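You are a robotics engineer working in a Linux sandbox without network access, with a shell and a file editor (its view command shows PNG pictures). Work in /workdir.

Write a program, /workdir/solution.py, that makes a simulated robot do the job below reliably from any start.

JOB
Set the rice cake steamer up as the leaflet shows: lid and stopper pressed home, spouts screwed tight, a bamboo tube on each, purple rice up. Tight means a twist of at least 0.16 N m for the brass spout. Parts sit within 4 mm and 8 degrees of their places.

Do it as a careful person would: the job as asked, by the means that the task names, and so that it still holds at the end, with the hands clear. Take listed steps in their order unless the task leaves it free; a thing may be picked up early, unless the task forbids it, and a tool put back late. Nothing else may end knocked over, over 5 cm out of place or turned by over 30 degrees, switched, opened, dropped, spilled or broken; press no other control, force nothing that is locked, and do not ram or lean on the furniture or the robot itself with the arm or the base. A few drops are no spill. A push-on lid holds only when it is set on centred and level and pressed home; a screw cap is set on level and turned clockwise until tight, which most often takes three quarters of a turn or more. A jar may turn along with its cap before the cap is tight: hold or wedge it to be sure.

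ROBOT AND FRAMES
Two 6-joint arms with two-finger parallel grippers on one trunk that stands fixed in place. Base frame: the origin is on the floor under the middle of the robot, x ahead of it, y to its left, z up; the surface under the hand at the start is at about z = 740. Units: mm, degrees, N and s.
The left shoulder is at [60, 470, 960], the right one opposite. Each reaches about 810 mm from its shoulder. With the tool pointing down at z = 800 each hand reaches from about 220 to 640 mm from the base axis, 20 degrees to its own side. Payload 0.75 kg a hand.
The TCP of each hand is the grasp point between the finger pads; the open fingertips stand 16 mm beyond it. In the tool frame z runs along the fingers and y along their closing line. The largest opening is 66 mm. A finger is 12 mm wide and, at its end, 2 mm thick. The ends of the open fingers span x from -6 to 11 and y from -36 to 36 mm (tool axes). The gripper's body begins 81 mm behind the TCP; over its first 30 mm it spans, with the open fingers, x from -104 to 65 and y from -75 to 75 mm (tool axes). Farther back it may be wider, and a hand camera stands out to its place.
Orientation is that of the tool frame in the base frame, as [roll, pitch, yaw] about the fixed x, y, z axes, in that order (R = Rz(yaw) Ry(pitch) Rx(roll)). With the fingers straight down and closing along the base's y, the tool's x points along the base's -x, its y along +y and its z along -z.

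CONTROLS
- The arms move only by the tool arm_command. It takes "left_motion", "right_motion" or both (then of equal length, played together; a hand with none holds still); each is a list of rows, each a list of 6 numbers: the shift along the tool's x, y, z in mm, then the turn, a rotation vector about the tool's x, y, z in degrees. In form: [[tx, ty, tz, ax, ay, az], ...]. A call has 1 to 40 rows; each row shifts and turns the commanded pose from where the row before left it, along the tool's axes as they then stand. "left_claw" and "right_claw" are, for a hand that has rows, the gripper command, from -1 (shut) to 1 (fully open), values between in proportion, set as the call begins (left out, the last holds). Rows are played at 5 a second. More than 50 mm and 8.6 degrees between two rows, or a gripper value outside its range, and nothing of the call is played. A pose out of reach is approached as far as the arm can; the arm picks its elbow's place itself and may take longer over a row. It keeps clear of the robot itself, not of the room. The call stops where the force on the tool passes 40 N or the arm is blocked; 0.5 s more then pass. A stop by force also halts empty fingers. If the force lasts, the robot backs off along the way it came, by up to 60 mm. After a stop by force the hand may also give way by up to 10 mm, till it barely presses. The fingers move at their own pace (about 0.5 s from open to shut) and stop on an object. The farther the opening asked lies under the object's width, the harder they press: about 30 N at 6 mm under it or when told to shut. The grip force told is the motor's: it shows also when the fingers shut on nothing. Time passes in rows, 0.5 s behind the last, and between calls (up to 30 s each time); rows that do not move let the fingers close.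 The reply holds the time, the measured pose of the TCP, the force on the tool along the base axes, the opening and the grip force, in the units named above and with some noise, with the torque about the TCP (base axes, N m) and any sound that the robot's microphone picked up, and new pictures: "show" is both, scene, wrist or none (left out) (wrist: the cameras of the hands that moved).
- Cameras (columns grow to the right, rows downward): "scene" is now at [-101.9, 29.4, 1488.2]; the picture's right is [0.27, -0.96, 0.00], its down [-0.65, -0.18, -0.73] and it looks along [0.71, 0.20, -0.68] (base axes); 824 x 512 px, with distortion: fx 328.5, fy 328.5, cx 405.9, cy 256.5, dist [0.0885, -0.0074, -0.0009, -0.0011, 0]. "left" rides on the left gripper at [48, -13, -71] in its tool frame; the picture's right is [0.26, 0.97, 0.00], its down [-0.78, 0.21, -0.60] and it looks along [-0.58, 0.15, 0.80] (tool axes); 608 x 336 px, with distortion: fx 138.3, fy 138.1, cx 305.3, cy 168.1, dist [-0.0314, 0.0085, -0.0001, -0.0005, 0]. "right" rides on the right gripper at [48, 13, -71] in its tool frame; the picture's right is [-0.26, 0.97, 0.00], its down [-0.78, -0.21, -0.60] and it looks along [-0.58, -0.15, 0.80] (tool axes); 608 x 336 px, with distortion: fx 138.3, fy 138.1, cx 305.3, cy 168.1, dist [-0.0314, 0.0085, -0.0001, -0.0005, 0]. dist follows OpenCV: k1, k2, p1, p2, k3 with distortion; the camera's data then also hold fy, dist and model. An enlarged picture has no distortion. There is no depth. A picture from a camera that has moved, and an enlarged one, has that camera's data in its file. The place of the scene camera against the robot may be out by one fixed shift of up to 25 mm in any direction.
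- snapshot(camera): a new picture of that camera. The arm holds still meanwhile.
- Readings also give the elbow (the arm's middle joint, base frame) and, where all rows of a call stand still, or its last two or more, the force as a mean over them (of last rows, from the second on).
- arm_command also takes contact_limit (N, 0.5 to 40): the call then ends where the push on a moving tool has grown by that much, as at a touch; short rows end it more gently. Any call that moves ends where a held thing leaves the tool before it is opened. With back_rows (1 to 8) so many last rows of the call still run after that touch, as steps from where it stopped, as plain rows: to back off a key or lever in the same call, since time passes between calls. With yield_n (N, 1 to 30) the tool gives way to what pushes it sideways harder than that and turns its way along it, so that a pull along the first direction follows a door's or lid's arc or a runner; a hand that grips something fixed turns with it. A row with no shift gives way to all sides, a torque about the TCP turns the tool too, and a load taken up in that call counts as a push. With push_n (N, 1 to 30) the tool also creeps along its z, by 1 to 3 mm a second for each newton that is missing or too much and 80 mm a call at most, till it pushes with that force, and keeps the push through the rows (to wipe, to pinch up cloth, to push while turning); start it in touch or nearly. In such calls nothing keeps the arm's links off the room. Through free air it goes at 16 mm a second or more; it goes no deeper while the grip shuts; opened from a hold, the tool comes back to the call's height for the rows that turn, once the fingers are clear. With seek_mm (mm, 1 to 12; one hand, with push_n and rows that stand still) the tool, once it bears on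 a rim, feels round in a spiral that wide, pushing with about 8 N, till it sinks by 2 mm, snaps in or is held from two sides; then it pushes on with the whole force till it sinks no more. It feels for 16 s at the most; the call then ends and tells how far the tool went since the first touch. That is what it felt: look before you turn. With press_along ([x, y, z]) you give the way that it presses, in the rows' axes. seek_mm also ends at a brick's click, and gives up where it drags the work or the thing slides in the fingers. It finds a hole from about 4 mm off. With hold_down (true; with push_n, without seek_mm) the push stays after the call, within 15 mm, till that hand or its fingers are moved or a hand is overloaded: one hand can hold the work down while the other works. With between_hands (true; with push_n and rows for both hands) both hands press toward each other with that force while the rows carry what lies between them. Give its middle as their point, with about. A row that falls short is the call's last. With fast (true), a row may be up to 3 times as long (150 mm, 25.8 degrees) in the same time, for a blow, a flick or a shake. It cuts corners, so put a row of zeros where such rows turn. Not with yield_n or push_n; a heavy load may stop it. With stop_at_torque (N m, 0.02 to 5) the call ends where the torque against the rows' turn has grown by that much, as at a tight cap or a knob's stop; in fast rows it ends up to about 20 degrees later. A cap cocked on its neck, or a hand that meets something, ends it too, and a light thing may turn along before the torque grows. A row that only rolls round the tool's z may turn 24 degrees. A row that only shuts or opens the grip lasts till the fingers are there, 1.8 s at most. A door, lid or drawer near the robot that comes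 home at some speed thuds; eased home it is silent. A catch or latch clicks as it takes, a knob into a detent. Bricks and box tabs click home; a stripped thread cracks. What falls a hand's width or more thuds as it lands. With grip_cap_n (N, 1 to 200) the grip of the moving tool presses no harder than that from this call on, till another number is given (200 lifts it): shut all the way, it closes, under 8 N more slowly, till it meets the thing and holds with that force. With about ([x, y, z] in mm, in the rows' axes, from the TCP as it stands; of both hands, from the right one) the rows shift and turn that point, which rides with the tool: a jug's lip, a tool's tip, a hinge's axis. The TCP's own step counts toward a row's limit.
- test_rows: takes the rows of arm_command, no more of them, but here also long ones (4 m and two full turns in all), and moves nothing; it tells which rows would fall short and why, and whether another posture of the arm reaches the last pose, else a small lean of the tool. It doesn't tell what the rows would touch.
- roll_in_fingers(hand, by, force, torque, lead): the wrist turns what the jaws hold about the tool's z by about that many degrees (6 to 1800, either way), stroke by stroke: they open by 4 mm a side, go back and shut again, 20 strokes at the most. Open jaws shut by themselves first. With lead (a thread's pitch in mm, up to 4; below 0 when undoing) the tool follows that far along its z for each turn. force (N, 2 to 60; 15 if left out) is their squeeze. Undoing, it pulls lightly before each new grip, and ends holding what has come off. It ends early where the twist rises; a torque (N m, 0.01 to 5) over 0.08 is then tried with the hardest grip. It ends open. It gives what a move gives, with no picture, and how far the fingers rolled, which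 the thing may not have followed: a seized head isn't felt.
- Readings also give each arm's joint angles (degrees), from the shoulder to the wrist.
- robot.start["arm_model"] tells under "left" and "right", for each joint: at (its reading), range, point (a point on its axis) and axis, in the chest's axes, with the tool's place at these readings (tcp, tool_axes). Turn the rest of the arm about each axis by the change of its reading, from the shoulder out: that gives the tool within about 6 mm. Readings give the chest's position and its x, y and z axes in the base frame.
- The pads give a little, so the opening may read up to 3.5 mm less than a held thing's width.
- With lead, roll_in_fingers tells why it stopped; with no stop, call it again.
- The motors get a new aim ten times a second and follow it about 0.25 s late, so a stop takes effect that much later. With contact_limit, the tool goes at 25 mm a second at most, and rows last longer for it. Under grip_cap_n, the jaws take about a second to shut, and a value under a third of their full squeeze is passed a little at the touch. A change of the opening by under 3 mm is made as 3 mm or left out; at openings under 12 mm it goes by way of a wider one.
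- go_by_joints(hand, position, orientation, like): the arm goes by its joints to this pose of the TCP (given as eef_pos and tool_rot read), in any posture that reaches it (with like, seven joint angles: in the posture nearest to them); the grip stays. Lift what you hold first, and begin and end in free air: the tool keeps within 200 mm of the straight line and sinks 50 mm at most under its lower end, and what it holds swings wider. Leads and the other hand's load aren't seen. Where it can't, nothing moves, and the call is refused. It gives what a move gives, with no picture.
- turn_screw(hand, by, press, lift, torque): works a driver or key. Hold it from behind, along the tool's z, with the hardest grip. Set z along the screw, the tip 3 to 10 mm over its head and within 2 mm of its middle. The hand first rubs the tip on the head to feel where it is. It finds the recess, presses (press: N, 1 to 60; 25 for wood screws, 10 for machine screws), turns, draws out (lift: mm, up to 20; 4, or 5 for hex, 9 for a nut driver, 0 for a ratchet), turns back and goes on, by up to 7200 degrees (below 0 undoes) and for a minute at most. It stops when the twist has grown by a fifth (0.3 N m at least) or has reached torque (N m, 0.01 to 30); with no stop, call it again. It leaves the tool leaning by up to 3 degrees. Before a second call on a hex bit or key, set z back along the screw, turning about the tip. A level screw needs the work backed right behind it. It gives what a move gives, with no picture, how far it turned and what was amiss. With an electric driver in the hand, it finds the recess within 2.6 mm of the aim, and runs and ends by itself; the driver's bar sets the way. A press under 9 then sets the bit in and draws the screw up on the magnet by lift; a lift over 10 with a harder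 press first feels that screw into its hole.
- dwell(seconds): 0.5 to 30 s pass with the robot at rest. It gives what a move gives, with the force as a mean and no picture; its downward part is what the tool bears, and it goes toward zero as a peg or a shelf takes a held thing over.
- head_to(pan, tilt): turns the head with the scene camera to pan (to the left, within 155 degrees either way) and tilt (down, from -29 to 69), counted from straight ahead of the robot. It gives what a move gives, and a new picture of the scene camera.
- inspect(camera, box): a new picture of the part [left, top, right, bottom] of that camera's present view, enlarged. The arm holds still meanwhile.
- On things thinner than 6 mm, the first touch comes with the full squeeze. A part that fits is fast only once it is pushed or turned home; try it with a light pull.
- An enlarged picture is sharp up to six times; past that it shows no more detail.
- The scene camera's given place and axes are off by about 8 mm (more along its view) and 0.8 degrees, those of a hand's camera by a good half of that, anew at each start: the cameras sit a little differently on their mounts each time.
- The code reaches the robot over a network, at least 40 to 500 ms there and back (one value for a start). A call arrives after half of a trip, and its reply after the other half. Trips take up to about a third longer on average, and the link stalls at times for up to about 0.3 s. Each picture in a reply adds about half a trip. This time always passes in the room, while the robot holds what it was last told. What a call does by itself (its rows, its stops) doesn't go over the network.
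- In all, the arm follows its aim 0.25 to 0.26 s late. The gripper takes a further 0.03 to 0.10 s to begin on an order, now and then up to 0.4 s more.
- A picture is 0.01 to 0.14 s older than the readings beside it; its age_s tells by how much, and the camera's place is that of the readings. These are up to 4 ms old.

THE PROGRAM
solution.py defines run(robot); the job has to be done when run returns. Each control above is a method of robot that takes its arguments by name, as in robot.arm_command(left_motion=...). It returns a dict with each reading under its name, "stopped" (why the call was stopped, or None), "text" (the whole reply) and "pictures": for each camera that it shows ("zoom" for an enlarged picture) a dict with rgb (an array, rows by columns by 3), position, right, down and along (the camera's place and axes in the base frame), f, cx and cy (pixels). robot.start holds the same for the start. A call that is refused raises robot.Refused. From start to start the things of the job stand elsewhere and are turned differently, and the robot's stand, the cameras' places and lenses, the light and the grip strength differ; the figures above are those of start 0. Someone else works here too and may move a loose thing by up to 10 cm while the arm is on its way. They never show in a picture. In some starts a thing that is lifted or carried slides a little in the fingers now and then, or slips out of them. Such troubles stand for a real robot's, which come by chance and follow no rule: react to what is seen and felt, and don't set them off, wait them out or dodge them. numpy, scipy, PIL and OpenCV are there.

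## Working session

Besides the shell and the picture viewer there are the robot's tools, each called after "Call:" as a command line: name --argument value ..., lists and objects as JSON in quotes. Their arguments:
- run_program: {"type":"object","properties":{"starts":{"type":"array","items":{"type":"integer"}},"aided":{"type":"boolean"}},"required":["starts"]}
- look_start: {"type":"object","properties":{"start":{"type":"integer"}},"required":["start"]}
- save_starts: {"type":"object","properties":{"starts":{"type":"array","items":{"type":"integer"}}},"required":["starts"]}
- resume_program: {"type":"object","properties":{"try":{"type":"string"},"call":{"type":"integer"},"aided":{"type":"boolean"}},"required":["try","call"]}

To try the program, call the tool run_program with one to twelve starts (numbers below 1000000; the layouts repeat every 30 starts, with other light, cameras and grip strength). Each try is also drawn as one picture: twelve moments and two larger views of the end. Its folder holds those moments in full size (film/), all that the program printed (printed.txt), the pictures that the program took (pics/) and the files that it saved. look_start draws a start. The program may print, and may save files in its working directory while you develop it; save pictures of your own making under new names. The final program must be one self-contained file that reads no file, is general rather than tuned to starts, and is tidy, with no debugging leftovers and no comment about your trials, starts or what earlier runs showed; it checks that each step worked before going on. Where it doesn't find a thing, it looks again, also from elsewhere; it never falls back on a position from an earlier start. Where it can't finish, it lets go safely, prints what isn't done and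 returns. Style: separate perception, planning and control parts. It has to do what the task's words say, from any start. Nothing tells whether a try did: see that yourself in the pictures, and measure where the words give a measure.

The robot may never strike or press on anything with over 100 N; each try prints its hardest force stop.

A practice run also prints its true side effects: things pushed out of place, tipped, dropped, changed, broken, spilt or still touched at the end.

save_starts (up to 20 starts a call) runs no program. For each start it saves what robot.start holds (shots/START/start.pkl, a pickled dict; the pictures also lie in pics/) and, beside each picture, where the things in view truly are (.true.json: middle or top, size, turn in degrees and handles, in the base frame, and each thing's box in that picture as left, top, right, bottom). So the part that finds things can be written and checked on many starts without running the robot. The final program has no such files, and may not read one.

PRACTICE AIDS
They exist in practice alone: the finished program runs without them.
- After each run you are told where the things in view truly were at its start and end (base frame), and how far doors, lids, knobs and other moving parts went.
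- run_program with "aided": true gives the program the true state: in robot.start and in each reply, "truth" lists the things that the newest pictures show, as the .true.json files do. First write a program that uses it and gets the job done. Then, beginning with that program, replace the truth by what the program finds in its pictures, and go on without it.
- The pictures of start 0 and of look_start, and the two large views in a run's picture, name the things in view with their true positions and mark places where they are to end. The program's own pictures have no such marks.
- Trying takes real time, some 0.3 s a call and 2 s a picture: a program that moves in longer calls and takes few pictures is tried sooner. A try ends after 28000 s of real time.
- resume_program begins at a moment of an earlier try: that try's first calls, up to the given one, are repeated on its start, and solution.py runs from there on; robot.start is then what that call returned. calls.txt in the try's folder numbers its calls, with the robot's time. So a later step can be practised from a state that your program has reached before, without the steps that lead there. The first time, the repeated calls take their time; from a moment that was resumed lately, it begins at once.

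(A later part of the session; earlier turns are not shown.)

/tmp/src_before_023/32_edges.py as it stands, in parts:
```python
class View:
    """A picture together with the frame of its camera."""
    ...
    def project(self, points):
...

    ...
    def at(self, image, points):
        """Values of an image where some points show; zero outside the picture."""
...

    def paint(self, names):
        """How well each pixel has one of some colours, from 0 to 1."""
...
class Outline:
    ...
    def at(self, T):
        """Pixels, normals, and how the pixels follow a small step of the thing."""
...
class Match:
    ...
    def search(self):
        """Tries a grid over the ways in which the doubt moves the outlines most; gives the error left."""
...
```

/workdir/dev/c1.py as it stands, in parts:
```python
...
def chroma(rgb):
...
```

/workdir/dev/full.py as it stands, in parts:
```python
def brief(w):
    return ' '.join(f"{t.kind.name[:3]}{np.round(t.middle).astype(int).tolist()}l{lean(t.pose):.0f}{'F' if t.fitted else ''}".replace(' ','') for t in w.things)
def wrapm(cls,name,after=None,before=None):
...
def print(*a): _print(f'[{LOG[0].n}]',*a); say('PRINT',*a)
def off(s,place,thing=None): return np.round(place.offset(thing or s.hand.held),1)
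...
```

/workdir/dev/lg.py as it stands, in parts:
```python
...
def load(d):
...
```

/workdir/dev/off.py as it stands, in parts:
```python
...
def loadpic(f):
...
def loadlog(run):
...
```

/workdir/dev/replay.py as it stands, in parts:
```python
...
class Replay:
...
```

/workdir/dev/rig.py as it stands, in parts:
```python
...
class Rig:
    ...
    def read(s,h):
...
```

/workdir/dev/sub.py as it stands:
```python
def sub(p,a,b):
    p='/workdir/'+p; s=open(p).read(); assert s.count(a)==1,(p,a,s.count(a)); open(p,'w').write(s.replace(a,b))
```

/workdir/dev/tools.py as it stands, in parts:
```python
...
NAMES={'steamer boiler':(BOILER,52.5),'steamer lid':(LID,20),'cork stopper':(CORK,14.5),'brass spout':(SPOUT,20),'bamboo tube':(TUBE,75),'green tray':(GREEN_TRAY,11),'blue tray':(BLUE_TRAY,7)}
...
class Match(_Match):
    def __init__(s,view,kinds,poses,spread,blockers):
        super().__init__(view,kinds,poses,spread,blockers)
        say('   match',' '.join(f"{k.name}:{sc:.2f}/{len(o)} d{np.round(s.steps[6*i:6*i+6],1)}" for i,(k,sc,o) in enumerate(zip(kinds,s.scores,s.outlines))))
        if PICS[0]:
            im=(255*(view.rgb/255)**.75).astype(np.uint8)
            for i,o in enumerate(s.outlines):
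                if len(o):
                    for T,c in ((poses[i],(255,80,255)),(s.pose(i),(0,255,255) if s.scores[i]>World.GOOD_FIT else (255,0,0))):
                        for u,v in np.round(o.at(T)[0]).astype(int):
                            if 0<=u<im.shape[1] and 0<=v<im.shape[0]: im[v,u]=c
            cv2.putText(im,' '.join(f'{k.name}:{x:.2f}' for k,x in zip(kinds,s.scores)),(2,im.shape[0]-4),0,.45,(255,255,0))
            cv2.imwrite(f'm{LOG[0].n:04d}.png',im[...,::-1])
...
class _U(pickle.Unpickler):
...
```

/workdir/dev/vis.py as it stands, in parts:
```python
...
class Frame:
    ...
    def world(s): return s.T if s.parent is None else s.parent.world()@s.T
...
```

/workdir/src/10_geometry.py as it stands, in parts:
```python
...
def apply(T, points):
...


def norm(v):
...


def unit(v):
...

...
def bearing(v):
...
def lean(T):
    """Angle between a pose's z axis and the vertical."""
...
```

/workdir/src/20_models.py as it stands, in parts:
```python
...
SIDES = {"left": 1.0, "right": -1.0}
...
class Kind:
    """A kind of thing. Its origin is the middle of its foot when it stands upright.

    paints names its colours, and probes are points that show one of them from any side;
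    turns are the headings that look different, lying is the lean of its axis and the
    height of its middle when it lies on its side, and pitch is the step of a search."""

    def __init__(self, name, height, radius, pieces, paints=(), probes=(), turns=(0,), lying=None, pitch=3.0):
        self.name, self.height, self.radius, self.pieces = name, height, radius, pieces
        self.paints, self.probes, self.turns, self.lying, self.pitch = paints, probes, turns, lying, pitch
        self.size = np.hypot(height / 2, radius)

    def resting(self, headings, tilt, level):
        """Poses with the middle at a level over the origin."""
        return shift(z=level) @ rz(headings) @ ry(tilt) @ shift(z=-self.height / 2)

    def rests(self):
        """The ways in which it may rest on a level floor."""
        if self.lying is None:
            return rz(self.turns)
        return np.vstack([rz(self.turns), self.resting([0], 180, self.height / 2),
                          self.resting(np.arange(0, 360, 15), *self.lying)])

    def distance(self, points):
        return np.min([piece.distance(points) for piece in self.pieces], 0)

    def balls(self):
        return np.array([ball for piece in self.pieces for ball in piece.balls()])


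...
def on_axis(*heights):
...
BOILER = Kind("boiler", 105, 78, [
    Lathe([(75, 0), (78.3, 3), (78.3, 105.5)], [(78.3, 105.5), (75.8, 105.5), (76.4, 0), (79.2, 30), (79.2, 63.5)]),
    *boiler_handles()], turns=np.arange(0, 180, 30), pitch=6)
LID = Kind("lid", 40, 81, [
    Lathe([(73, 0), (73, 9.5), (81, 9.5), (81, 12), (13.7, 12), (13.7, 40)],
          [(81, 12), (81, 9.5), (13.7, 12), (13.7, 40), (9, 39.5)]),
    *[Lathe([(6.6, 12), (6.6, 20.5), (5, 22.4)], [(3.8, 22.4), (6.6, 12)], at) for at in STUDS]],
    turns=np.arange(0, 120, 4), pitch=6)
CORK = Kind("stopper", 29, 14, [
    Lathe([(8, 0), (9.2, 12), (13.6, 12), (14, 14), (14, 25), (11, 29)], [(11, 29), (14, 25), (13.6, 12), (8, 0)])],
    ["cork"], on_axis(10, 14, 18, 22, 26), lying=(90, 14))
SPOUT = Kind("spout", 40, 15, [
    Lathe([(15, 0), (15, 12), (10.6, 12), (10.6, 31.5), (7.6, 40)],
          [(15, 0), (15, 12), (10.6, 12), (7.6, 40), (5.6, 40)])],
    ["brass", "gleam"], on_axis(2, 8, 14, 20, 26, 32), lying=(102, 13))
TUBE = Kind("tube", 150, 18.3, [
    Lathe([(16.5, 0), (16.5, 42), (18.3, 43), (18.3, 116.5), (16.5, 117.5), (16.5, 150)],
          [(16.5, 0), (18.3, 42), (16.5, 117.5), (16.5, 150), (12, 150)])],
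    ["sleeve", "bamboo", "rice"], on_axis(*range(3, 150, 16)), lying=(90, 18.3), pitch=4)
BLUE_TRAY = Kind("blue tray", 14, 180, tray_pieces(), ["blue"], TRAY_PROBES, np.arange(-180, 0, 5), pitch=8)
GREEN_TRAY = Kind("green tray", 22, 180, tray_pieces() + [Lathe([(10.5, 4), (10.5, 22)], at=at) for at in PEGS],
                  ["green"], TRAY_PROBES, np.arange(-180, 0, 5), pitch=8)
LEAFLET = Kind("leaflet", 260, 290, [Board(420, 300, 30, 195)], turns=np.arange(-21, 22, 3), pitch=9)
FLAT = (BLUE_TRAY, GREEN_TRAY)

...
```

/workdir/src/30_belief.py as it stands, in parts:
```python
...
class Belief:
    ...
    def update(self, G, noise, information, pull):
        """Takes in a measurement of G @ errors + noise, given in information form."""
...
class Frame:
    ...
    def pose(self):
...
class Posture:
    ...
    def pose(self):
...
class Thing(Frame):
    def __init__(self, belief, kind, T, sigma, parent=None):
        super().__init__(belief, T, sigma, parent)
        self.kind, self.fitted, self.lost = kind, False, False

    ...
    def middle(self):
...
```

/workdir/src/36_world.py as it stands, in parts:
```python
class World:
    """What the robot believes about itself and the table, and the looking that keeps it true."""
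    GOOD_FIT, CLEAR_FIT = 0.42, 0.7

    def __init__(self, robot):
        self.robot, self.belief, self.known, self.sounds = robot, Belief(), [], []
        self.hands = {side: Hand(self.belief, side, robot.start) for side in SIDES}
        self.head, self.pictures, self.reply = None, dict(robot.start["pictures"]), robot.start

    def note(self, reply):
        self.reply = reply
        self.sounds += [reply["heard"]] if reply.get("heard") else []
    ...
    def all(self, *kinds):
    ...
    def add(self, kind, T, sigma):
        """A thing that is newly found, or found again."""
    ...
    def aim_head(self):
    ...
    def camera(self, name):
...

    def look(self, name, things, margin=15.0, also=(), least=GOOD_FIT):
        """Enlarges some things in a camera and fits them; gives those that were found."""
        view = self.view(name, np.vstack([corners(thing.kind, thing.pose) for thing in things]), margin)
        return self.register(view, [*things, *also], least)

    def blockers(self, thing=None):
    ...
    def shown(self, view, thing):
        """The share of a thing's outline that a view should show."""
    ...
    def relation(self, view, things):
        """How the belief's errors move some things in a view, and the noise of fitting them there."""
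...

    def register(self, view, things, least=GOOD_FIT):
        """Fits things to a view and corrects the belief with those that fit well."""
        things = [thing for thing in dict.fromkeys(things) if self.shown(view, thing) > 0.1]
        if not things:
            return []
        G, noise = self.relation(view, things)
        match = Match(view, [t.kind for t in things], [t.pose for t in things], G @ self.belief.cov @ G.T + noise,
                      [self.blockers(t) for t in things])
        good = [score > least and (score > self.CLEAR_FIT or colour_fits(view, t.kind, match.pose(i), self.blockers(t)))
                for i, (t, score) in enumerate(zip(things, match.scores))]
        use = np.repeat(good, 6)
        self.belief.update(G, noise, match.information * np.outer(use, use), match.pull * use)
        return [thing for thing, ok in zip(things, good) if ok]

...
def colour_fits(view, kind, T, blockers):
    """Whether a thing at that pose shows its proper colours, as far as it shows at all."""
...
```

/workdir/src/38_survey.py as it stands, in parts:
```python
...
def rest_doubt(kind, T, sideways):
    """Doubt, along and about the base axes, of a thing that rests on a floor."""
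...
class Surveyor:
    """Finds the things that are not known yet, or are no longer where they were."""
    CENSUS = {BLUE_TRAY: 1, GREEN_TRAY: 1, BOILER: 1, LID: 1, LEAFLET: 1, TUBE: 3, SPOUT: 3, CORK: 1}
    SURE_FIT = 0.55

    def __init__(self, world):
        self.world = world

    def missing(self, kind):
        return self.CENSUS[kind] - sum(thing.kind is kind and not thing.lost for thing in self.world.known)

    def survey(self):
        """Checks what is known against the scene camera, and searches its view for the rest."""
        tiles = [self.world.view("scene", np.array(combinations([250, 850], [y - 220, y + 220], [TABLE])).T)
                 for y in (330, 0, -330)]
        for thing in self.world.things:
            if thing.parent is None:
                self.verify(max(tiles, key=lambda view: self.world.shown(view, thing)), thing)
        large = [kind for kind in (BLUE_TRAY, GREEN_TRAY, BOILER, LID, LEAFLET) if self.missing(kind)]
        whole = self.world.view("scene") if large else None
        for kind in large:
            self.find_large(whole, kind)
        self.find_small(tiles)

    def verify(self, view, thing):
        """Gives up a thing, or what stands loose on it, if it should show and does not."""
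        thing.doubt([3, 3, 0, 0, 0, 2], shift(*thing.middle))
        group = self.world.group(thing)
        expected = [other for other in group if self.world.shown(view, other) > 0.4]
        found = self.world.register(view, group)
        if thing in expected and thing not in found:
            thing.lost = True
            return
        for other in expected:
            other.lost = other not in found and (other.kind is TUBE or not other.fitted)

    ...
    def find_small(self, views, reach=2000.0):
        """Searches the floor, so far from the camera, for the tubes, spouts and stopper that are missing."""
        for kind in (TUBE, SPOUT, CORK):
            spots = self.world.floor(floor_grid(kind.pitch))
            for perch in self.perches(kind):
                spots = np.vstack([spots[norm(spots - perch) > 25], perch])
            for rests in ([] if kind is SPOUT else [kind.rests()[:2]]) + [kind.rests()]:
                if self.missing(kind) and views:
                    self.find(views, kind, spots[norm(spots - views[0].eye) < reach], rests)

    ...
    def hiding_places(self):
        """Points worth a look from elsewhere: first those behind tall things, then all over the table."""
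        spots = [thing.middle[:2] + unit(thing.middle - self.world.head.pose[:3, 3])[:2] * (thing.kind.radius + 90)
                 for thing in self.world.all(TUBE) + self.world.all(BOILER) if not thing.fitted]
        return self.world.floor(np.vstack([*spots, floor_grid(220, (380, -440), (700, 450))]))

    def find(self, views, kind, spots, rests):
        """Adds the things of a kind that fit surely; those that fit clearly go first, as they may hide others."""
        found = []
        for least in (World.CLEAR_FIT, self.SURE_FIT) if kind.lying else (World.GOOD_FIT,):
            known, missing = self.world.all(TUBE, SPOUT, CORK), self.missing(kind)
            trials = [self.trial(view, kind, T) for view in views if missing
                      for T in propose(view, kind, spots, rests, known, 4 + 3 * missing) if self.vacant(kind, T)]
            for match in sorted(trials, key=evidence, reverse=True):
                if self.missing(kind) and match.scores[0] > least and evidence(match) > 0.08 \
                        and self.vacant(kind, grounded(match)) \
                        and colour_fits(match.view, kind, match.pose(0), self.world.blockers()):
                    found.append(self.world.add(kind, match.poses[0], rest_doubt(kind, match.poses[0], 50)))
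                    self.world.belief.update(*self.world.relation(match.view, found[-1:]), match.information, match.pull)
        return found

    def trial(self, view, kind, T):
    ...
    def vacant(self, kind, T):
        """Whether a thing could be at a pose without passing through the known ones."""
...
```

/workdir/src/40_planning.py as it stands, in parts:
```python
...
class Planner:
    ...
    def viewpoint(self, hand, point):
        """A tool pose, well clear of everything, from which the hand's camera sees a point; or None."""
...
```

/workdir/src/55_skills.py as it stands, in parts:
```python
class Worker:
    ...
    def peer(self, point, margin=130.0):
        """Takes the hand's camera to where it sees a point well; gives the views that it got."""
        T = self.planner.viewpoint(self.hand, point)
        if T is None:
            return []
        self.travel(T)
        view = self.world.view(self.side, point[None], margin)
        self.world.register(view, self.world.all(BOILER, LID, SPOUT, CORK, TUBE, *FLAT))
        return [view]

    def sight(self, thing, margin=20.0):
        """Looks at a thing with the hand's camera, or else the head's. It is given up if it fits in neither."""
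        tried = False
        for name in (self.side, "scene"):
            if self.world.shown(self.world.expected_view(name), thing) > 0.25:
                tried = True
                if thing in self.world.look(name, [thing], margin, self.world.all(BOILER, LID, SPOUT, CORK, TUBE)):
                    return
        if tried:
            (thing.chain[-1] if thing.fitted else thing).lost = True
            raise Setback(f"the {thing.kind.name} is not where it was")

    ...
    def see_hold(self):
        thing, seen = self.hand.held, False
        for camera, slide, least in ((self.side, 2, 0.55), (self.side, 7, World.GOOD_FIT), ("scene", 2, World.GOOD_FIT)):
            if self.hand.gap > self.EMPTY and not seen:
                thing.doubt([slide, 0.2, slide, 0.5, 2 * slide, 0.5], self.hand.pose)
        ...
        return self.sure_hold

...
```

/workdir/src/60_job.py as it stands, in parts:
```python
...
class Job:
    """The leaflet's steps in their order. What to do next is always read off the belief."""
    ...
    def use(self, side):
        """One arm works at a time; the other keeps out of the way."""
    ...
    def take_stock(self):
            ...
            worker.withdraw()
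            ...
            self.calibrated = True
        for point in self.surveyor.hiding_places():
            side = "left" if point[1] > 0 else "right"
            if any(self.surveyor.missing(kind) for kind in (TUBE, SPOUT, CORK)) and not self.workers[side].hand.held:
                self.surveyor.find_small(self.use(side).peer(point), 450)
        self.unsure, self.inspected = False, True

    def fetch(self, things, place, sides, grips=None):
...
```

View /workdir/viz/m.png

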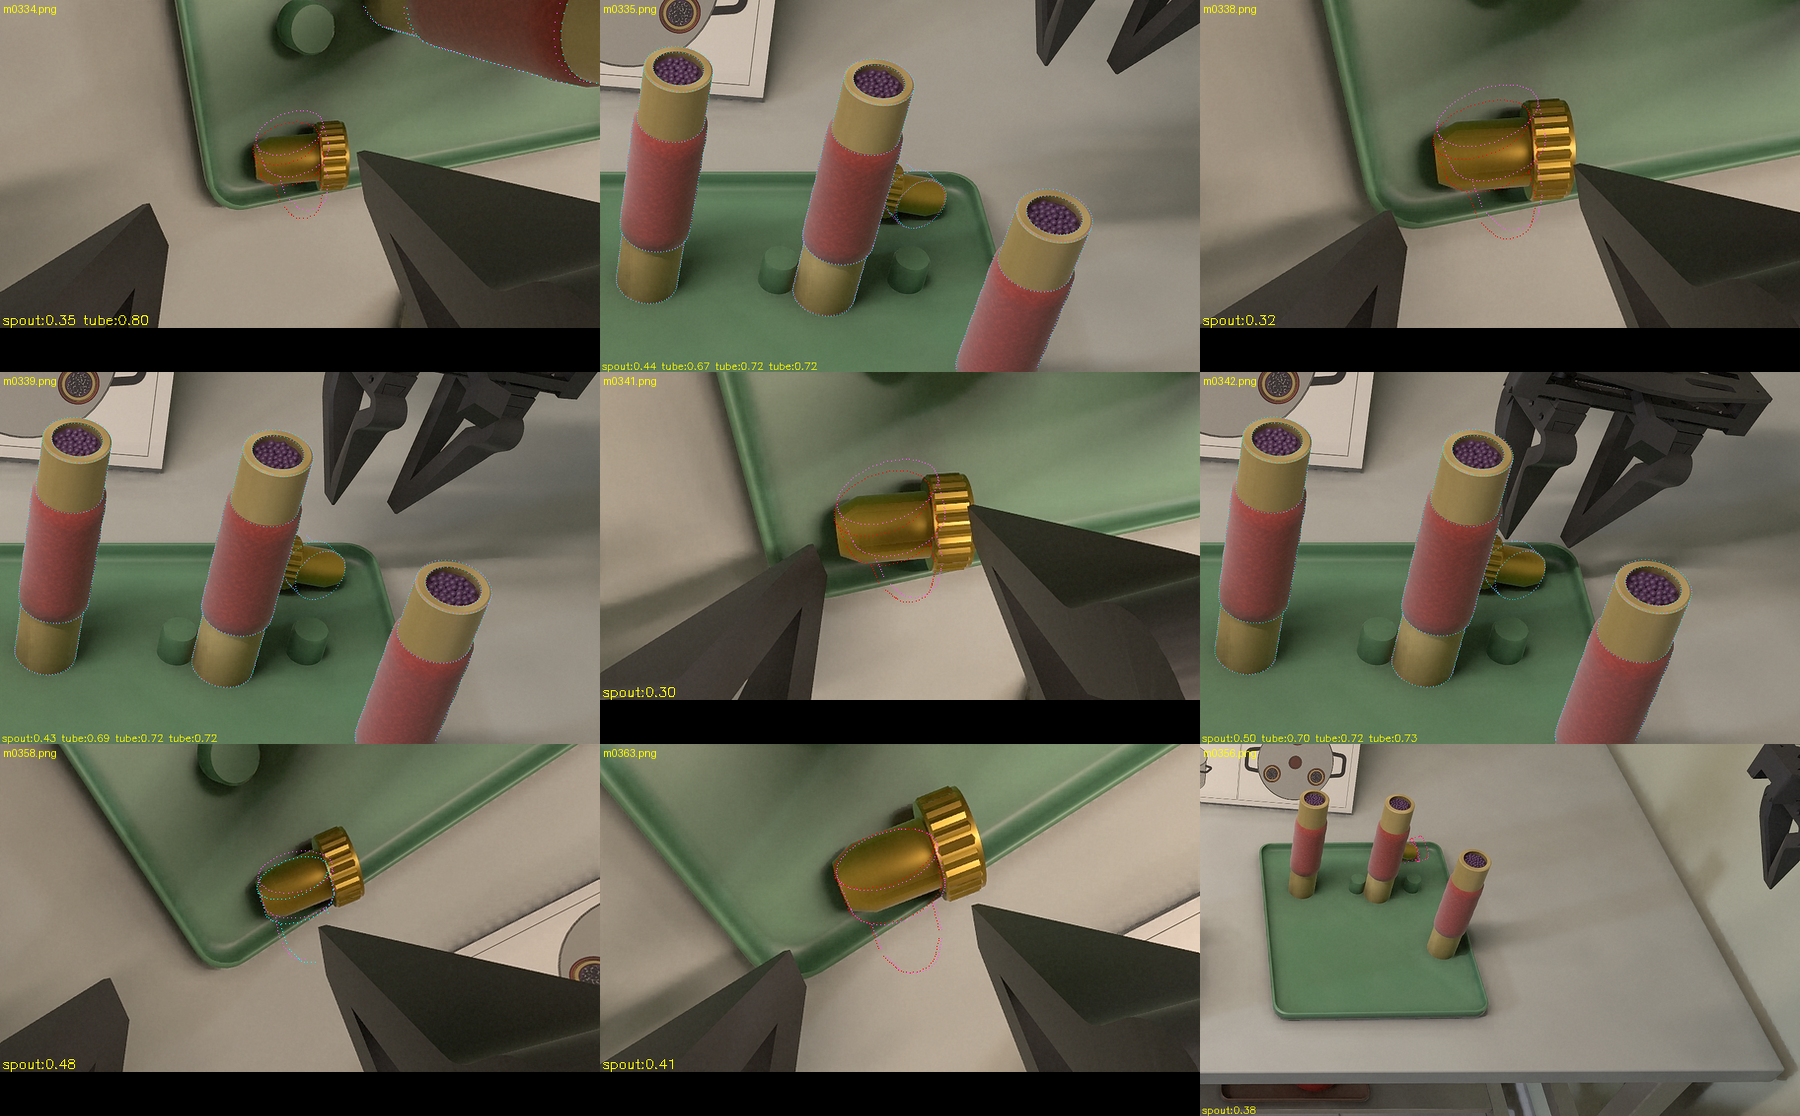

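```bash
cd /workdir && cat dev/off.py; cat > dev/sc.py <<'E'
import re,sys,glob,collections,pickle,numpy as np
H=collections.defaultdict(list)
for d in sys.argv[1:]:
    L=[]
    f=open(d+'/log.pkl','rb')
    while True:
        try: L.append(pickle.load(f))
        except EOFError: break
    by=collections.defaultdict(list)
    for l in open(d+'/debug.txt'):
        m=re.match(r'\[(\d+) \d+s\]\s+match (.*)',l)
        if m: by[int(m[1])].append(m[2])
    for n,ls in by.items():
        if len(ls)==1 and n<len(L):
            cam=L[n][1].get('camera')
            for i,(k,s,c) in enumerate(re.findall(r'([a-z ]+):([\d.]+)/(\d+)',ls[0])):
                if i==0: H[k.strip(),cam=='scene'].append((float(s),int(c),d[5:],n))
for k,v in sorted(H.items()):
    s=np.array([x[0] for x in v]); print(k,len(v),np.percentile(s,[0,2,5,10,25,50,90]).round(2),[x for x in sorted(v) if x[0]<0.58][:14] if k[0] in('spout','tube','stopper') else '')
E
python3 dev/sc.py runs/026_* runs/027_start3[369] runs/027_start4*
```

```text
import glob,json,pickle,sys,os
for f in sorted(glob.glob('/workdir/src/*.py')): exec(open(f).read())
exec(open('/workdir/dev/tools.py').read())
sys.path.insert(0,'/workdir/dev')
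from PIL import Image
Match=_Match
def say(*a): pass
def loadpic(f):
    d=json.load(open(f[:-4]+'.json')); d={k:(np.array(v) if isinstance(v,list) else v) for k,v in d.items()}
    d['rgb']=np.array(Image.open(f).convert('RGB')); d['file']=f; return d
def loadlog(run):
    run=run if '/' in run else '/workdir/runs/'+run; L=[]
    with open(run+'/log.pkl','rb') as f:
        for _ in range(100000):
            try: L.append(pickle.load(f))
            except EOFError: break
    files=sorted(glob.glob(run+'/pics/*.png')); k=0; last=None
    for n,kw,d in L:
        if 'left_eef_pos' in d: last=d
        d['state']=last; names=list(d['pictures']); grp=files[k:k+len(names)]; k+=len(names)
        for nm in names:
            c=[f for f in grp if f.endswith(nm+'.png')]
            if c: d['pictures'][nm]['file']=c[0]
    return L
class Fixed:
    def __init__(s,T): s.pose=T
def plainview(f):
    p=loadpic(f); return View(p,Fixed(camera_pose(p)))
def overlay(view,items,z=1):
    im=cv2.resize((255*(view.rgb/255)**.75).astype(np.uint8),None,fx=z,fy=z,interpolation=cv2.INTER_CUBIC)
    for k,T in items:
        o=Outline(view,k,T)
        if len(o):
            for u,v in ((o.at(T)[0]+.5)*z).astype(int): im[v,u]=(0,255,255)
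    return im
def sheet(ims,cols,f='/workdir/viz/m.png'):
    h=max(i.shape[0] for i in ims); w=max(i.shape[1] for i in ims); rows=-(-len(ims)//cols); o=np.zeros((rows*h,cols*w,3),np.uint8)
    for k,i in enumerate(ims): o[k//cols*h:k//cols*h+i.shape[0],k%cols*w:k%cols*w+i.shape[1]]=i
    Image.fromarray(o).save(f)
def response(view,kind,T):
    o=Outline(view,kind,T); px,n,_=o.at(T); off,w=view.edges(px,n,3); return (w*np.exp(-.5*(off/1.2)**2)).max(1).mean()
('blue tray', False) 24 [0.72 0.74 0.77 0.79 0.83 0.88 0.94] 
('boiler', False) 2 [0.63 0.63 0.63 0.63 0.64 0.64 0.66] 
('boiler', True) 33 [0.54 0.54 0.55 0.55 0.57 0.58 0.63] 
('fingers', False) 22 [0.92 0.92 0.93 0.94 0.95 0.96 0.98] 
('green tray', False) 18 [0.69 0.69 0.69 0.7  0.75 0.81 0.88] 
('lid', False) 246 [0.51 0.6  0.63 0.65 0.68 0.72 0.78] 
('lid', True) 151 [0.5  0.54 0.56 0.57 0.59 0.63 0.68] 
('spout', False) 669 [0.26 0.64 0.69 0.71 0.75 0.78 0.84] [(0.26, 154, '026_start32', 366), (0.28, 216, '026_start32', 375), (0.29, 181, '026_start48', 265), (0.32, 226, '026_start32', 370), (0.57, 211, '026_start49', 210)]
('spout', True) 11 [0.4  0.41 0.42 0.43 0.47 0.79 0.82] [(0.4, 173, '026_start48', 266), (0.43, 75, '026_start32', 367), (0.45, 75, '026_start32', 371), (0.49, 72, '026_start32', 376)]
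('stopper', False) 90 [0.54 0.58 0.58 0.59 0.62 0.67 0.72] [(0.54, 168, '026_start38', 508), (0.56, 146, '026_start38', 540)]
('stopper', True) 6 [0.61 0.61 0.62 0.62 0.64 0.66 0.68] []
('tube', False) 238 [0.46 0.61 0.66 0.69 0.73 0.77 0.83] [(0.46, 103, '026_start32', 333), (0.56, 97, '027_start40', 548), (0.57, 91, '026_start48', 588)]
('tube', True) 1 [0.75 0.75 0.75 0.75 0.75 0.75 0.75] []
```

```bash
cd /workdir && cat > dev/e1.py <<'E'
exec(open('/workdir/dev/replay.py').read().split("if __name__")[0])
_ev=evidence; seen={}
def evidence(m):
    e=_ev(m)
    if id(m) not in seen and m.kinds[0].name==sys.argv[2] and m.scores[0]>.5:
        seen[id(m)]=m; v=m.view
        p=apply(m.pose(0), on_axis(149)); px=v.project(p)[0].round().astype(int); 
        print(np.round(apply(m.pose(0),on_axis(m.kinds[0].height/2))[0]),'lean %.0f'%lean(m.pose(0)),'score %.2f share %.2f ev %.2f'%(m.scores[0],m.outlines[0].share,e),'rice %.2f'%v.at(v.paint(['rice']),p)[0],px,v.at(v.chroma[...,0],p),v.at(v.chroma[...,1],p))
    return e
r=Replay(sys.argv[1]); job=Job(r); w=job.world
k=next(i for i,l in enumerate(r.L) if l[0]=='head_to'); r.n=k-1; w.note(r.L[k-1][2]); w.aim_head(); job.surveyor.survey()
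E
timeout 500 python3 dev/e1.py 027_start46 tube; python3 - <<'E'
from PIL import Image
im=Image.open('/workdir/runs/027_start46/pics/012_zoom.png'); print(im.size); im.crop((200,0,620,300)).resize((1260,900),Image.LANCZOS).save('/workdir/viz/m.png')
E
```

```text
[ 569. -185.  815.] lean 1 score 0.75 share 1.00 ev 0.60 rice 0.99 [646  57] [0.41] [-0.51]
[ 568. -185.  816.] lean 180 score 0.69 share 1.00 ev 0.39 rice 0.00 [618 181] [0.14] [0.6]
[ 501. -225.  822.] lean 1 score 0.74 share 1.00 ev 0.58 rice 0.95 [710 109] [0.37] [-0.47]
[ 499. -224.  824.] lean 179 score 0.67 share 1.00 ev 0.37 rice 0.00 [675 233] [0.09] [0.48]
[ 665. -360.  821.] lean 179 score 0.71 share 0.47 ev 0.19 rice 0.00 [788 105] [0.13] [0.5]
[ 663. -359.  811.] lean 1 score 0.67 share 0.50 ev 0.18 rice 0.00 [830 -11] [0.] [0.]
[ 698. -375.  818.] lean 179 score 0.57 share 0.34 ev 0.09 rice 0.00 [794  83] [0.83] [0.03]
[ 568. -185.  815.] lean 1 score 0.75 share 1.00 ev 0.60 rice 0.99 [229  59] [0.4] [-0.5]
[ 567. -185.  816.] lean 180 score 0.69 share 1.00 ev 0.39 rice 0.00 [202 180] [0.17] [0.58]
[ 501. -225.  823.] lean 1 score 0.75 share 1.00 ev 0.60 rice 0.97 [292 110] [0.4] [-0.48]
[ 498. -224.  825.] lean 179 score 0.69 share 1.00 ev 0.39 rice 0.00 [257 231] [0.12] [0.45]
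[ 673. -363.  814.] lean 178 score 0.76 share 0.71 ev 0.33 rice 0.00 [368 107] [0.15] [0.49]
[ 668. -361.  806.] lean 1 score 0.72 share 0.70 ev 0.29 rice 0.00 [409  -7] [0.] [0.]
[ 693. -372.  823.] lean 178 score 0.55 share 0.57 ev 0.14 rice 0.00 [377  85] [0.85] [0.08]
[ 693. -372.  823.] lean 2 score 0.51 share 0.48 ev 0.10 rice 0.00 [418 -38] [0.] [0.]
(824, 511)
```

View /workdir/viz/m.png

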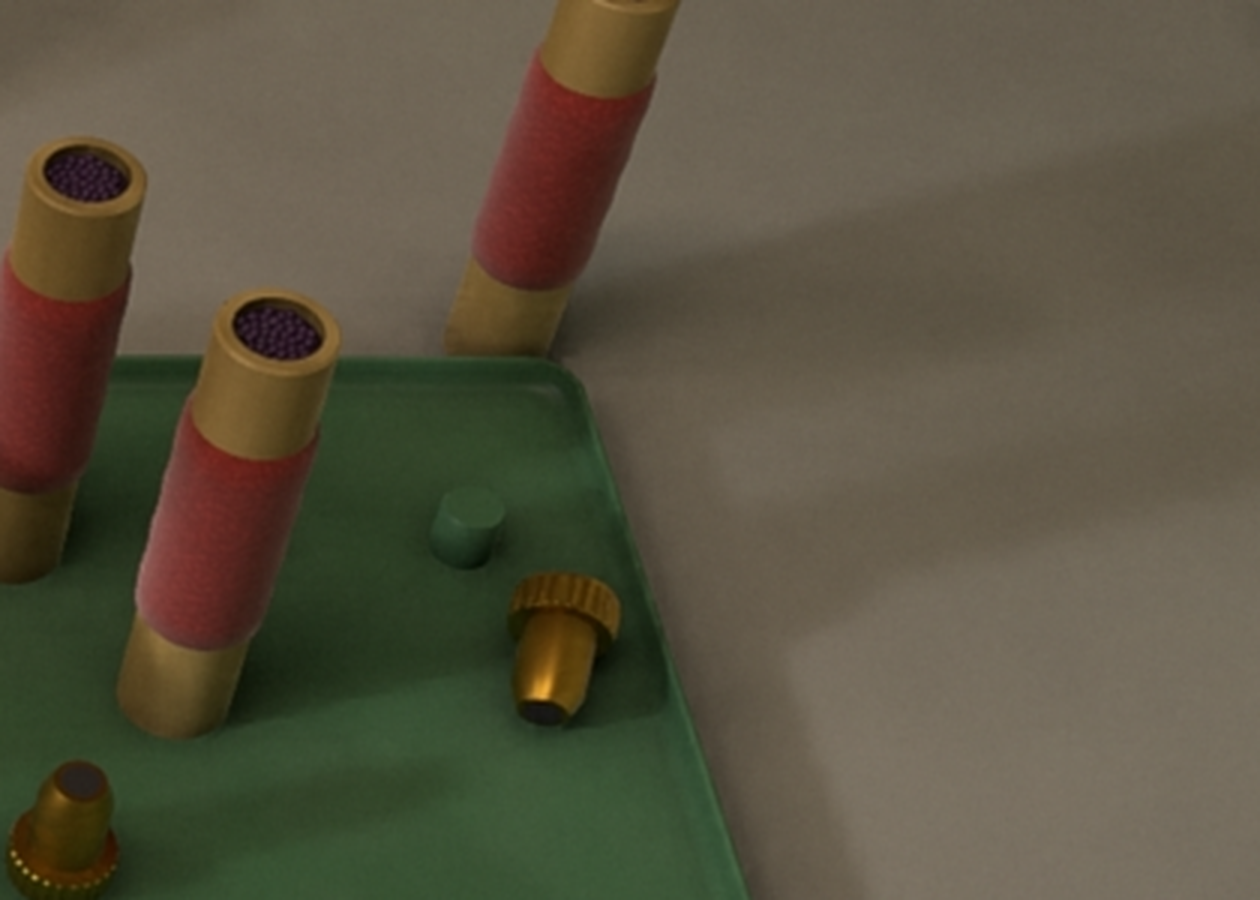

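```bash
cd /workdir && cp -r src src_bak027 && cat > /tmp/ed.py <<'E'
exec(open('/workdir/dev/sub.py').read())
sub('src/20_models.py','''    turns are the headings that look different, lying is the lean of its axis and the
    height of its middle when it lies on its side, and pitch is the step of a search."""

    def __init__(self, name, height, radius, pieces, paints=(), probes=(), turns=(0,), lying=None, pitch=3.0):
        self.name, self.height, self.radius, self.pieces = name, height, radius, pieces
        self.paints, self.probes, self.turns, self.lying, self.pitch = paints, probes, turns, lying, pitch
        self.size = np.hypot(height / 2, radius)
''','''    turns are the headings that look different; lying is the lean of its axis and the
    height of its middle when it lies on its side; pitch is the step of a search; and
    good_fit is the share of its outline that must meet edges for it to count as seen."""

    def __init__(self, name, height, radius, pieces, paints=(), probes=(), turns=(0,), lying=None,
                 pitch=3.0, good_fit=0.42):
        self.name, self.height, self.radius, self.pieces = name, height, radius, pieces
        self.paints, self.probes, self.turns, self.lying = paints, probes, turns, lying
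        self.pitch, self.good_fit, self.size = pitch, good_fit, np.hypot(height / 2, radius)
''')
sub('src/20_models.py','''lying=(102, 13))''','''lying=(102, 13), good_fit=0.53)''')
sub('src/30_belief.py','''self.kind, self.fitted, self.lost = kind, False, False''','''self.kind, self.fitted, self.lost, self.guessed = kind, False, False, False''')
sub('src/36_world.py','''    GOOD_FIT, CLEAR_FIT = 0.42, 0.7
''','''    CLEAR_FIT = 0.7     # an outline that fits this well needs no check of its colour
''')
sub('src/36_world.py','also=(), least=GOOD_FIT)','also=(), least=0.0)')
sub('src/36_world.py','things, least=GOOD_FIT)','things, least=0.0)')
sub('src/36_world.py','''        good = [score > least and (score > self.CLEAR_FIT or colour_fits(view, t.kind, match.pose(i), self.blockers(t)))
''','''        good = [score > max(least, t.kind.good_fit)
                and (score > self.CLEAR_FIT or colour_fits(view, t.kind, match.pose(i), self.blockers(t)))
''')
sub('src/38_survey.py','''    SURE_FIT = 0.55
''','''    SURE_FIT, SURE_EVIDENCE = 0.55, 0.42
''')
sub('src/38_survey.py','[250, 850]','[260, 960]')
sub('src/38_survey.py','''        self.find_small(tiles)

''','''        self.find_small(tiles)

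    def look_closer(self, view):
        """Searches a hand's view for the missing things, and afresh for those whose pose is only a guess."""
        guesses = [thing for thing in self.world.things if thing.guessed and self.world.shown(view, thing) > 0.6]
        for thing in guesses:
            thing.lost, thing.guessed = True, False
        self.find_small([view], 450)
        for thing in guesses:
            if thing.lost and self.vacant(thing.kind, thing.pose) and self.world.register(view, [thing]):
                thing.lost = False

''')
sub('src/38_survey.py','''                if self.missing(kind) and views:
''','''                if self.missing(kind):
''')
sub('src/38_survey.py','''        """Points worth a look from elsewhere: first those behind tall things, then all over the table."""
        spots = [thing.middle[:2] + unit(thing.middle - self.world.head.pose[:3, 3])[:2] * (thing.kind.radius + 90)
                 for thing in self.world.all(TUBE) + self.world.all(BOILER) if not thing.fitted]
''','''        """Points worth a look from elsewhere: where things were lost, behind tall things, and all over the table."""
        spots = [thing.middle[:2] for thing in self.world.known if thing.lost]
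        spots += [thing.middle[:2] + unit(thing.middle - self.world.head.pose[:3, 3])[:2] * (thing.kind.radius + 90)
                  for thing in self.world.all(TUBE) + self.world.all(BOILER) if not thing.fitted]
''')
sub('src/38_survey.py','else (World.GOOD_FIT,):','else (kind.good_fit,):')
sub('src/38_survey.py','''                    found.append(self.world.add(kind, match.poses[0], rest_doubt(kind, match.poses[0], 50)))
                    self.world.belief.update(*self.world.relation(match.view, found[-1:]), match.information, match.pull)
        return found
''','''                    found.append(self.adopt(match))
        return found

    def adopt(self, match):
        """Adds a fitted thing to the belief. A small one that the head shows only in part or poorly is a guess."""
        kind, T = match.kinds[0], match.poses[0]
        thing = self.world.add(kind, T, rest_doubt(kind, T, 50))
        self.world.belief.update(*self.world.relation(match.view, [thing]), match.information, match.pull)
        thing.guessed = kind in SMALL and match.view.frame is self.world.head and evidence(match) < self.SURE_EVIDENCE
        return thing
''')
sub('src/20_models.py','FLAT = (BLUE_TRAY, GREEN_TRAY)','FLAT, SMALL = (BLUE_TRAY, GREEN_TRAY), (TUBE, SPOUT, CORK)')
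sub('src/38_survey.py','for kind in (TUBE, SPOUT, CORK):','for kind in SMALL:')
sub('src/38_survey.py','self.world.all(TUBE, SPOUT, CORK), self.missing','self.world.all(*SMALL), self.missing')
sub('src/55_skills.py','''gives the views that it got."""
        T = self.planner.viewpoint(self.hand, point)
        if T is None:
            return []
''','''gives the view, if there is such a place."""
        T = self.planner.viewpoint(self.hand, point)
        if T is None:
            return None
''')
sub('src/55_skills.py','''        self.world.register(view, self.world.all(BOILER, LID, SPOUT, CORK, TUBE, *FLAT))
        return [view]
''','''        self.world.register(view, [thing for thing in self.world.all(BOILER, LID, *SMALL, *FLAT) if not thing.guessed])
        return view
''')
sub('src/55_skills.py','self.world.all(BOILER, LID, SPOUT, CORK, TUBE)):','self.world.all(BOILER, LID, *SMALL)):')
sub('src/55_skills.py','''((self.side, 2, 0.55), (self.side, 7, World.GOOD_FIT), ("scene", 2, World.GOOD_FIT))''','''((self.side, 2, 0.55), (self.side, 7, 0.0), ("scene", 2, 0.0))''')
sub('src/60_job.py','''        for point in self.surveyor.hiding_places():
            side = "left" if point[1] > 0 else "right"
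            if any(self.surveyor.missing(kind) for kind in (TUBE, SPOUT, CORK)) and not self.workers[side].hand.held:
                self.surveyor.find_small(self.use(side).peer(point), 450)
        self.unsure, self.inspected = False, True
''','''        for thing in self.world.things:
            if thing.guessed:
                self.search_at(thing.middle)
        for point in self.surveyor.hiding_places():
            if any(self.surveyor.missing(kind) for kind in SMALL):
                self.search_at(point)
        self.unsure, self.inspected = False, True

    def search_at(self, point):
        """Looks at a point from nearby, with a hand that is free and can get there."""
        for side in sorted(SIDES, key=lambda side: -SIDES[side] * point[1]):
            hand = self.world.hands[side]
            if hand.held is None and self.planner.viewpoint(hand, point) is not None:
                view = self.use(side).peer(point)
                if view is not None:
                    self.surveyor.look_closer(view)
                return
''')
sub('dev/tools.py','s.scores[i]>World.GOOD_FIT','s.scores[i]>kinds[i].good_fit')
sub('dev/full.py',"{'F' if t.fitted else ''}","{'F' if t.fitted else ''}{'?' if t.guessed else ''}")
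E
python3 /tmp/ed.py; grep -n "GOOD_FIT" src/*.py dev/*.py; dev/build.sh full.py; cat dev/p2.py | head -50
```

```text
built
exec(open('/workdir/dev/p1.py').read().split("if __name__")[0])
def scramble(w,rng):
    tr=w.one(GREEN_TRAY); move=w.all(TUBE)+w.all(SPOUT)
    keep=[min(w.all(TUBE),key=lambda t:norm(t.middle[:2]-apply(tr.pose,[[-70,60,0]])[0,:2])),min(w.all(SPOUT),key=lambda t:lean(t.pose))]
    for t in move:
        if t not in keep: t.lost=True
    for t in move:
        if t in keep: continue
        for _ in range(500):
            xy=apply(tr.pose,[[rng.uniform(-50,130),rng.uniform(-175,175),0]])[0,:2]; f=w.floor(xy[None])[0]
            T=shift(*f)@(rz(0) if t.kind is TUBE else SPOUT.resting(rng.uniform(0,360),102,13)); b=t.kind.balls(); c=apply(T,b[:,:3])
            ok=all((o.distance(c)-b[:,3]).min()>8 for o in w.things if o.kind not in FLAT)
            ok&=min((pc.distance(apply(inv(tr.pose),c))-b[:,3]).min() for pc in tr.kind.pieces if type(pc) is not Block)>0
            if ok and norm(xy-shoulder('right')[:2])<660: t.T=T; t.lost=False; break
for arg in sys.argv[1:]:
    st,_,seed=arg.partition(':'); w,p=mk(st); L,R=w.hands.values(); lid,bo=w.one(LID),w.one(BOILER); t0=time.process_time(); out=[]
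    if seed: scramble(w,np.random.default_rng(int(seed)+int(st)*1000))
    studs=np.c_[STUDS,[12]*3]
    opts=[(p.boiler_move(apply(bo.pose@rz(a),studs)),a) for a in (0,60)]; (move,c),a=min(opts,key=lambda o:o[0][1])
    lid.T=bo.pose@shift(z=LID_SEAT)@rz(a); lid.attach(bo); bo.T=shift(*move)@bo.T
    stage=(rz([30,150,270])@shift(52,0,LID_TOP)); stage=stage[norm((lid.pose@stage)[:,:2,3]-shoulder('left')[:2])<UPRIGHT_REACH+5]
    order=list(np.argsort(norm(apply(lid.pose,studs)-shoulder('right'))))
    try:
      for kind in (SPOUT,TUBE):
        todo=w.all(kind); left=list(order)
        for _ in range(12):
            if not todo: break
            k=left[-1]
            place=Place(lid,(stage[:,None]@rz(ALL_ROUND)).reshape(-1,4,4)) if kind is SPOUT else Place(lid,shift(*studs[k]+12*UP)@rz(ALL_ROUND),28)
            pl=p.next_move(R,todo,place); t=pl.thing
            if not pl: raise Setback("no way")
            if pl.place is place:
                out.append(t.kind.name[:2]+' '+desc(pl)); todo.remove(t); left.pop(); t.T=lid.pose@shift(*studs[k]+12*UP*(kind is TUBE)); t.attach(lid); t.fitted=True
            else:
                was=t.middle; t.T=pl.place.targets[0]; out.append(f"MOVE({t.kind.name[:2]} {desc(pl)} {was[0]:.0f},{was[1]:.0f}>{t.middle[0]:.0f},{t.middle[1]:.0f})")
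    except Setback as e: out.append(f'FAIL {e} '+' '.join(f'{t.middle.round()} {bearing(t.pose[:3,2]):.0f}' for t in todo))
    if seed: out=[o if o[0]=='F' else 'M'+o[5] for o in out if o[0] in 'MF']
    print(arg,' '.join(out),'%.0fs'%(time.process_time()-t0),flush=True)
```

```bash
cd /workdir && cat > /tmp/ed.py <<'E'
exec(open('/workdir/dev/sub.py').read())
sub('src/60_job.py','''            hand = self.world.hands[side]
            if hand.held is None and self.planner.viewpoint(hand, point) is not None:
                view = self.use(side).peer(point)
                if view is not None:
                    self.surveyor.look_closer(view)
                return
''','''            view = self.use(side).peer(point) if self.world.hands[side].held is None else None
            if view is not None:
                self.surveyor.look_closer(view)
                return
''')
sub('src/60_job.py','''                self.search_at(thing.middle)
''','''                self.search_at(thing.middle)
                thing.guessed = False
''')
sub('src/38_survey.py','''            thing.lost, thing.guessed = True, False
''','''            thing.lost = True
''')
sub('src/38_survey.py','''                thing.lost = False

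''','''                thing.lost = thing.guessed = False

''')
E
python3 /tmp/ed.py; cat > dev/e2.py <<'E'
exec(open('/workdir/dev/off.py').read())
# e2.py RUN ck call...: second look on logged hand views
run,ck=sys.argv[1],int(sys.argv[2]); L=loadlog(run)
for call in map(int,sys.argv[3:]):
    with open(f'/workdir/runs/{run}/ck_job_{ck}.pkl','rb') as f: job=_U(f).load()
    w=job.world
    for t in w.known: t.guessed=t.kind in SMALL and not t.fitted
    w.note(L[call][2]['state']); side=L[call][1]['camera']; pic=loadpic(list(L[call][2]['pictures'].values())[0]['file'])
    v=View(pic,w.camera(side)); t0=time.process_time()
    g=[t for t in w.things if t.guessed and w.shown(v,t)>.6]; was={t:(t.middle,lean(t.pose),bearing(t.pose[:3,2])) for t in g}
    _reg=w.register; w.register=lambda *a:(print('   fallback'),_reg(*a))[1]
    job.surveyor.look_closer(v)
    print(call,side,'%.0fs'%(time.process_time()-t0))
    for t in g:
        o=min([o for o in L[call][2].get('truth') or L[0][2]['truth'] if o['name'] in NAMES and NAMES[o['name']][0] is t.kind],key=lambda o:norm(t.middle-o['centre']))
        print('  ',t.kind.name,'lost' if t.lost else '',was[t][0].round(),'%.0f %.0f'%was[t][1:],'->',t.middle.round(),'%.0f %.0f'%(lean(t.pose),bearing(t.pose[:3,2])),'true',o['centre'],o['tilt'],o['yaw'])
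E
timeout 500 python3 dev/e2.py 027_start30 331 334 338; grep -n "inspect\|snapshot" runs/027_start46/calls.txt | sed -n 1,20p | cut -c1-150
```

```text
334 right 5s
   spout  [ 608. -277.  757.] 103 16 -> [ 604. -278.  757.] 102 -92 true [604.0, -282.0, 757.0] 102 -92.0
338 right 5s
   spout  [ 608. -277.  757.] 103 16 -> [ 604. -277.  757.] 102 -92 true [604.0, -282.0, 757.0] 102 -92.0
8:8 13.2 s inspect
9:9 13.5 s inspect
10:10 13.9 s inspect
11:11 14.1 s snapshot
12:12 15.9 s inspect
13:13 20.1 s inspect
14:14 24.0 s inspect
15:15 26.7 s inspect
16:16 31.2 s inspect
17:17 36.6 s inspect
18:18 61.1 s inspect
20:20 65.6 s snapshot
22:22 73.5 s snapshot
24:24 81.4 s inspect
26:26 87.1 s snapshot
28:28 93.9 s snapshot
30:30 98.3 s inspect
32:32 102.3 s inspect
34:34 106.0 s inspect
38:38 112.8 s snapshot
```

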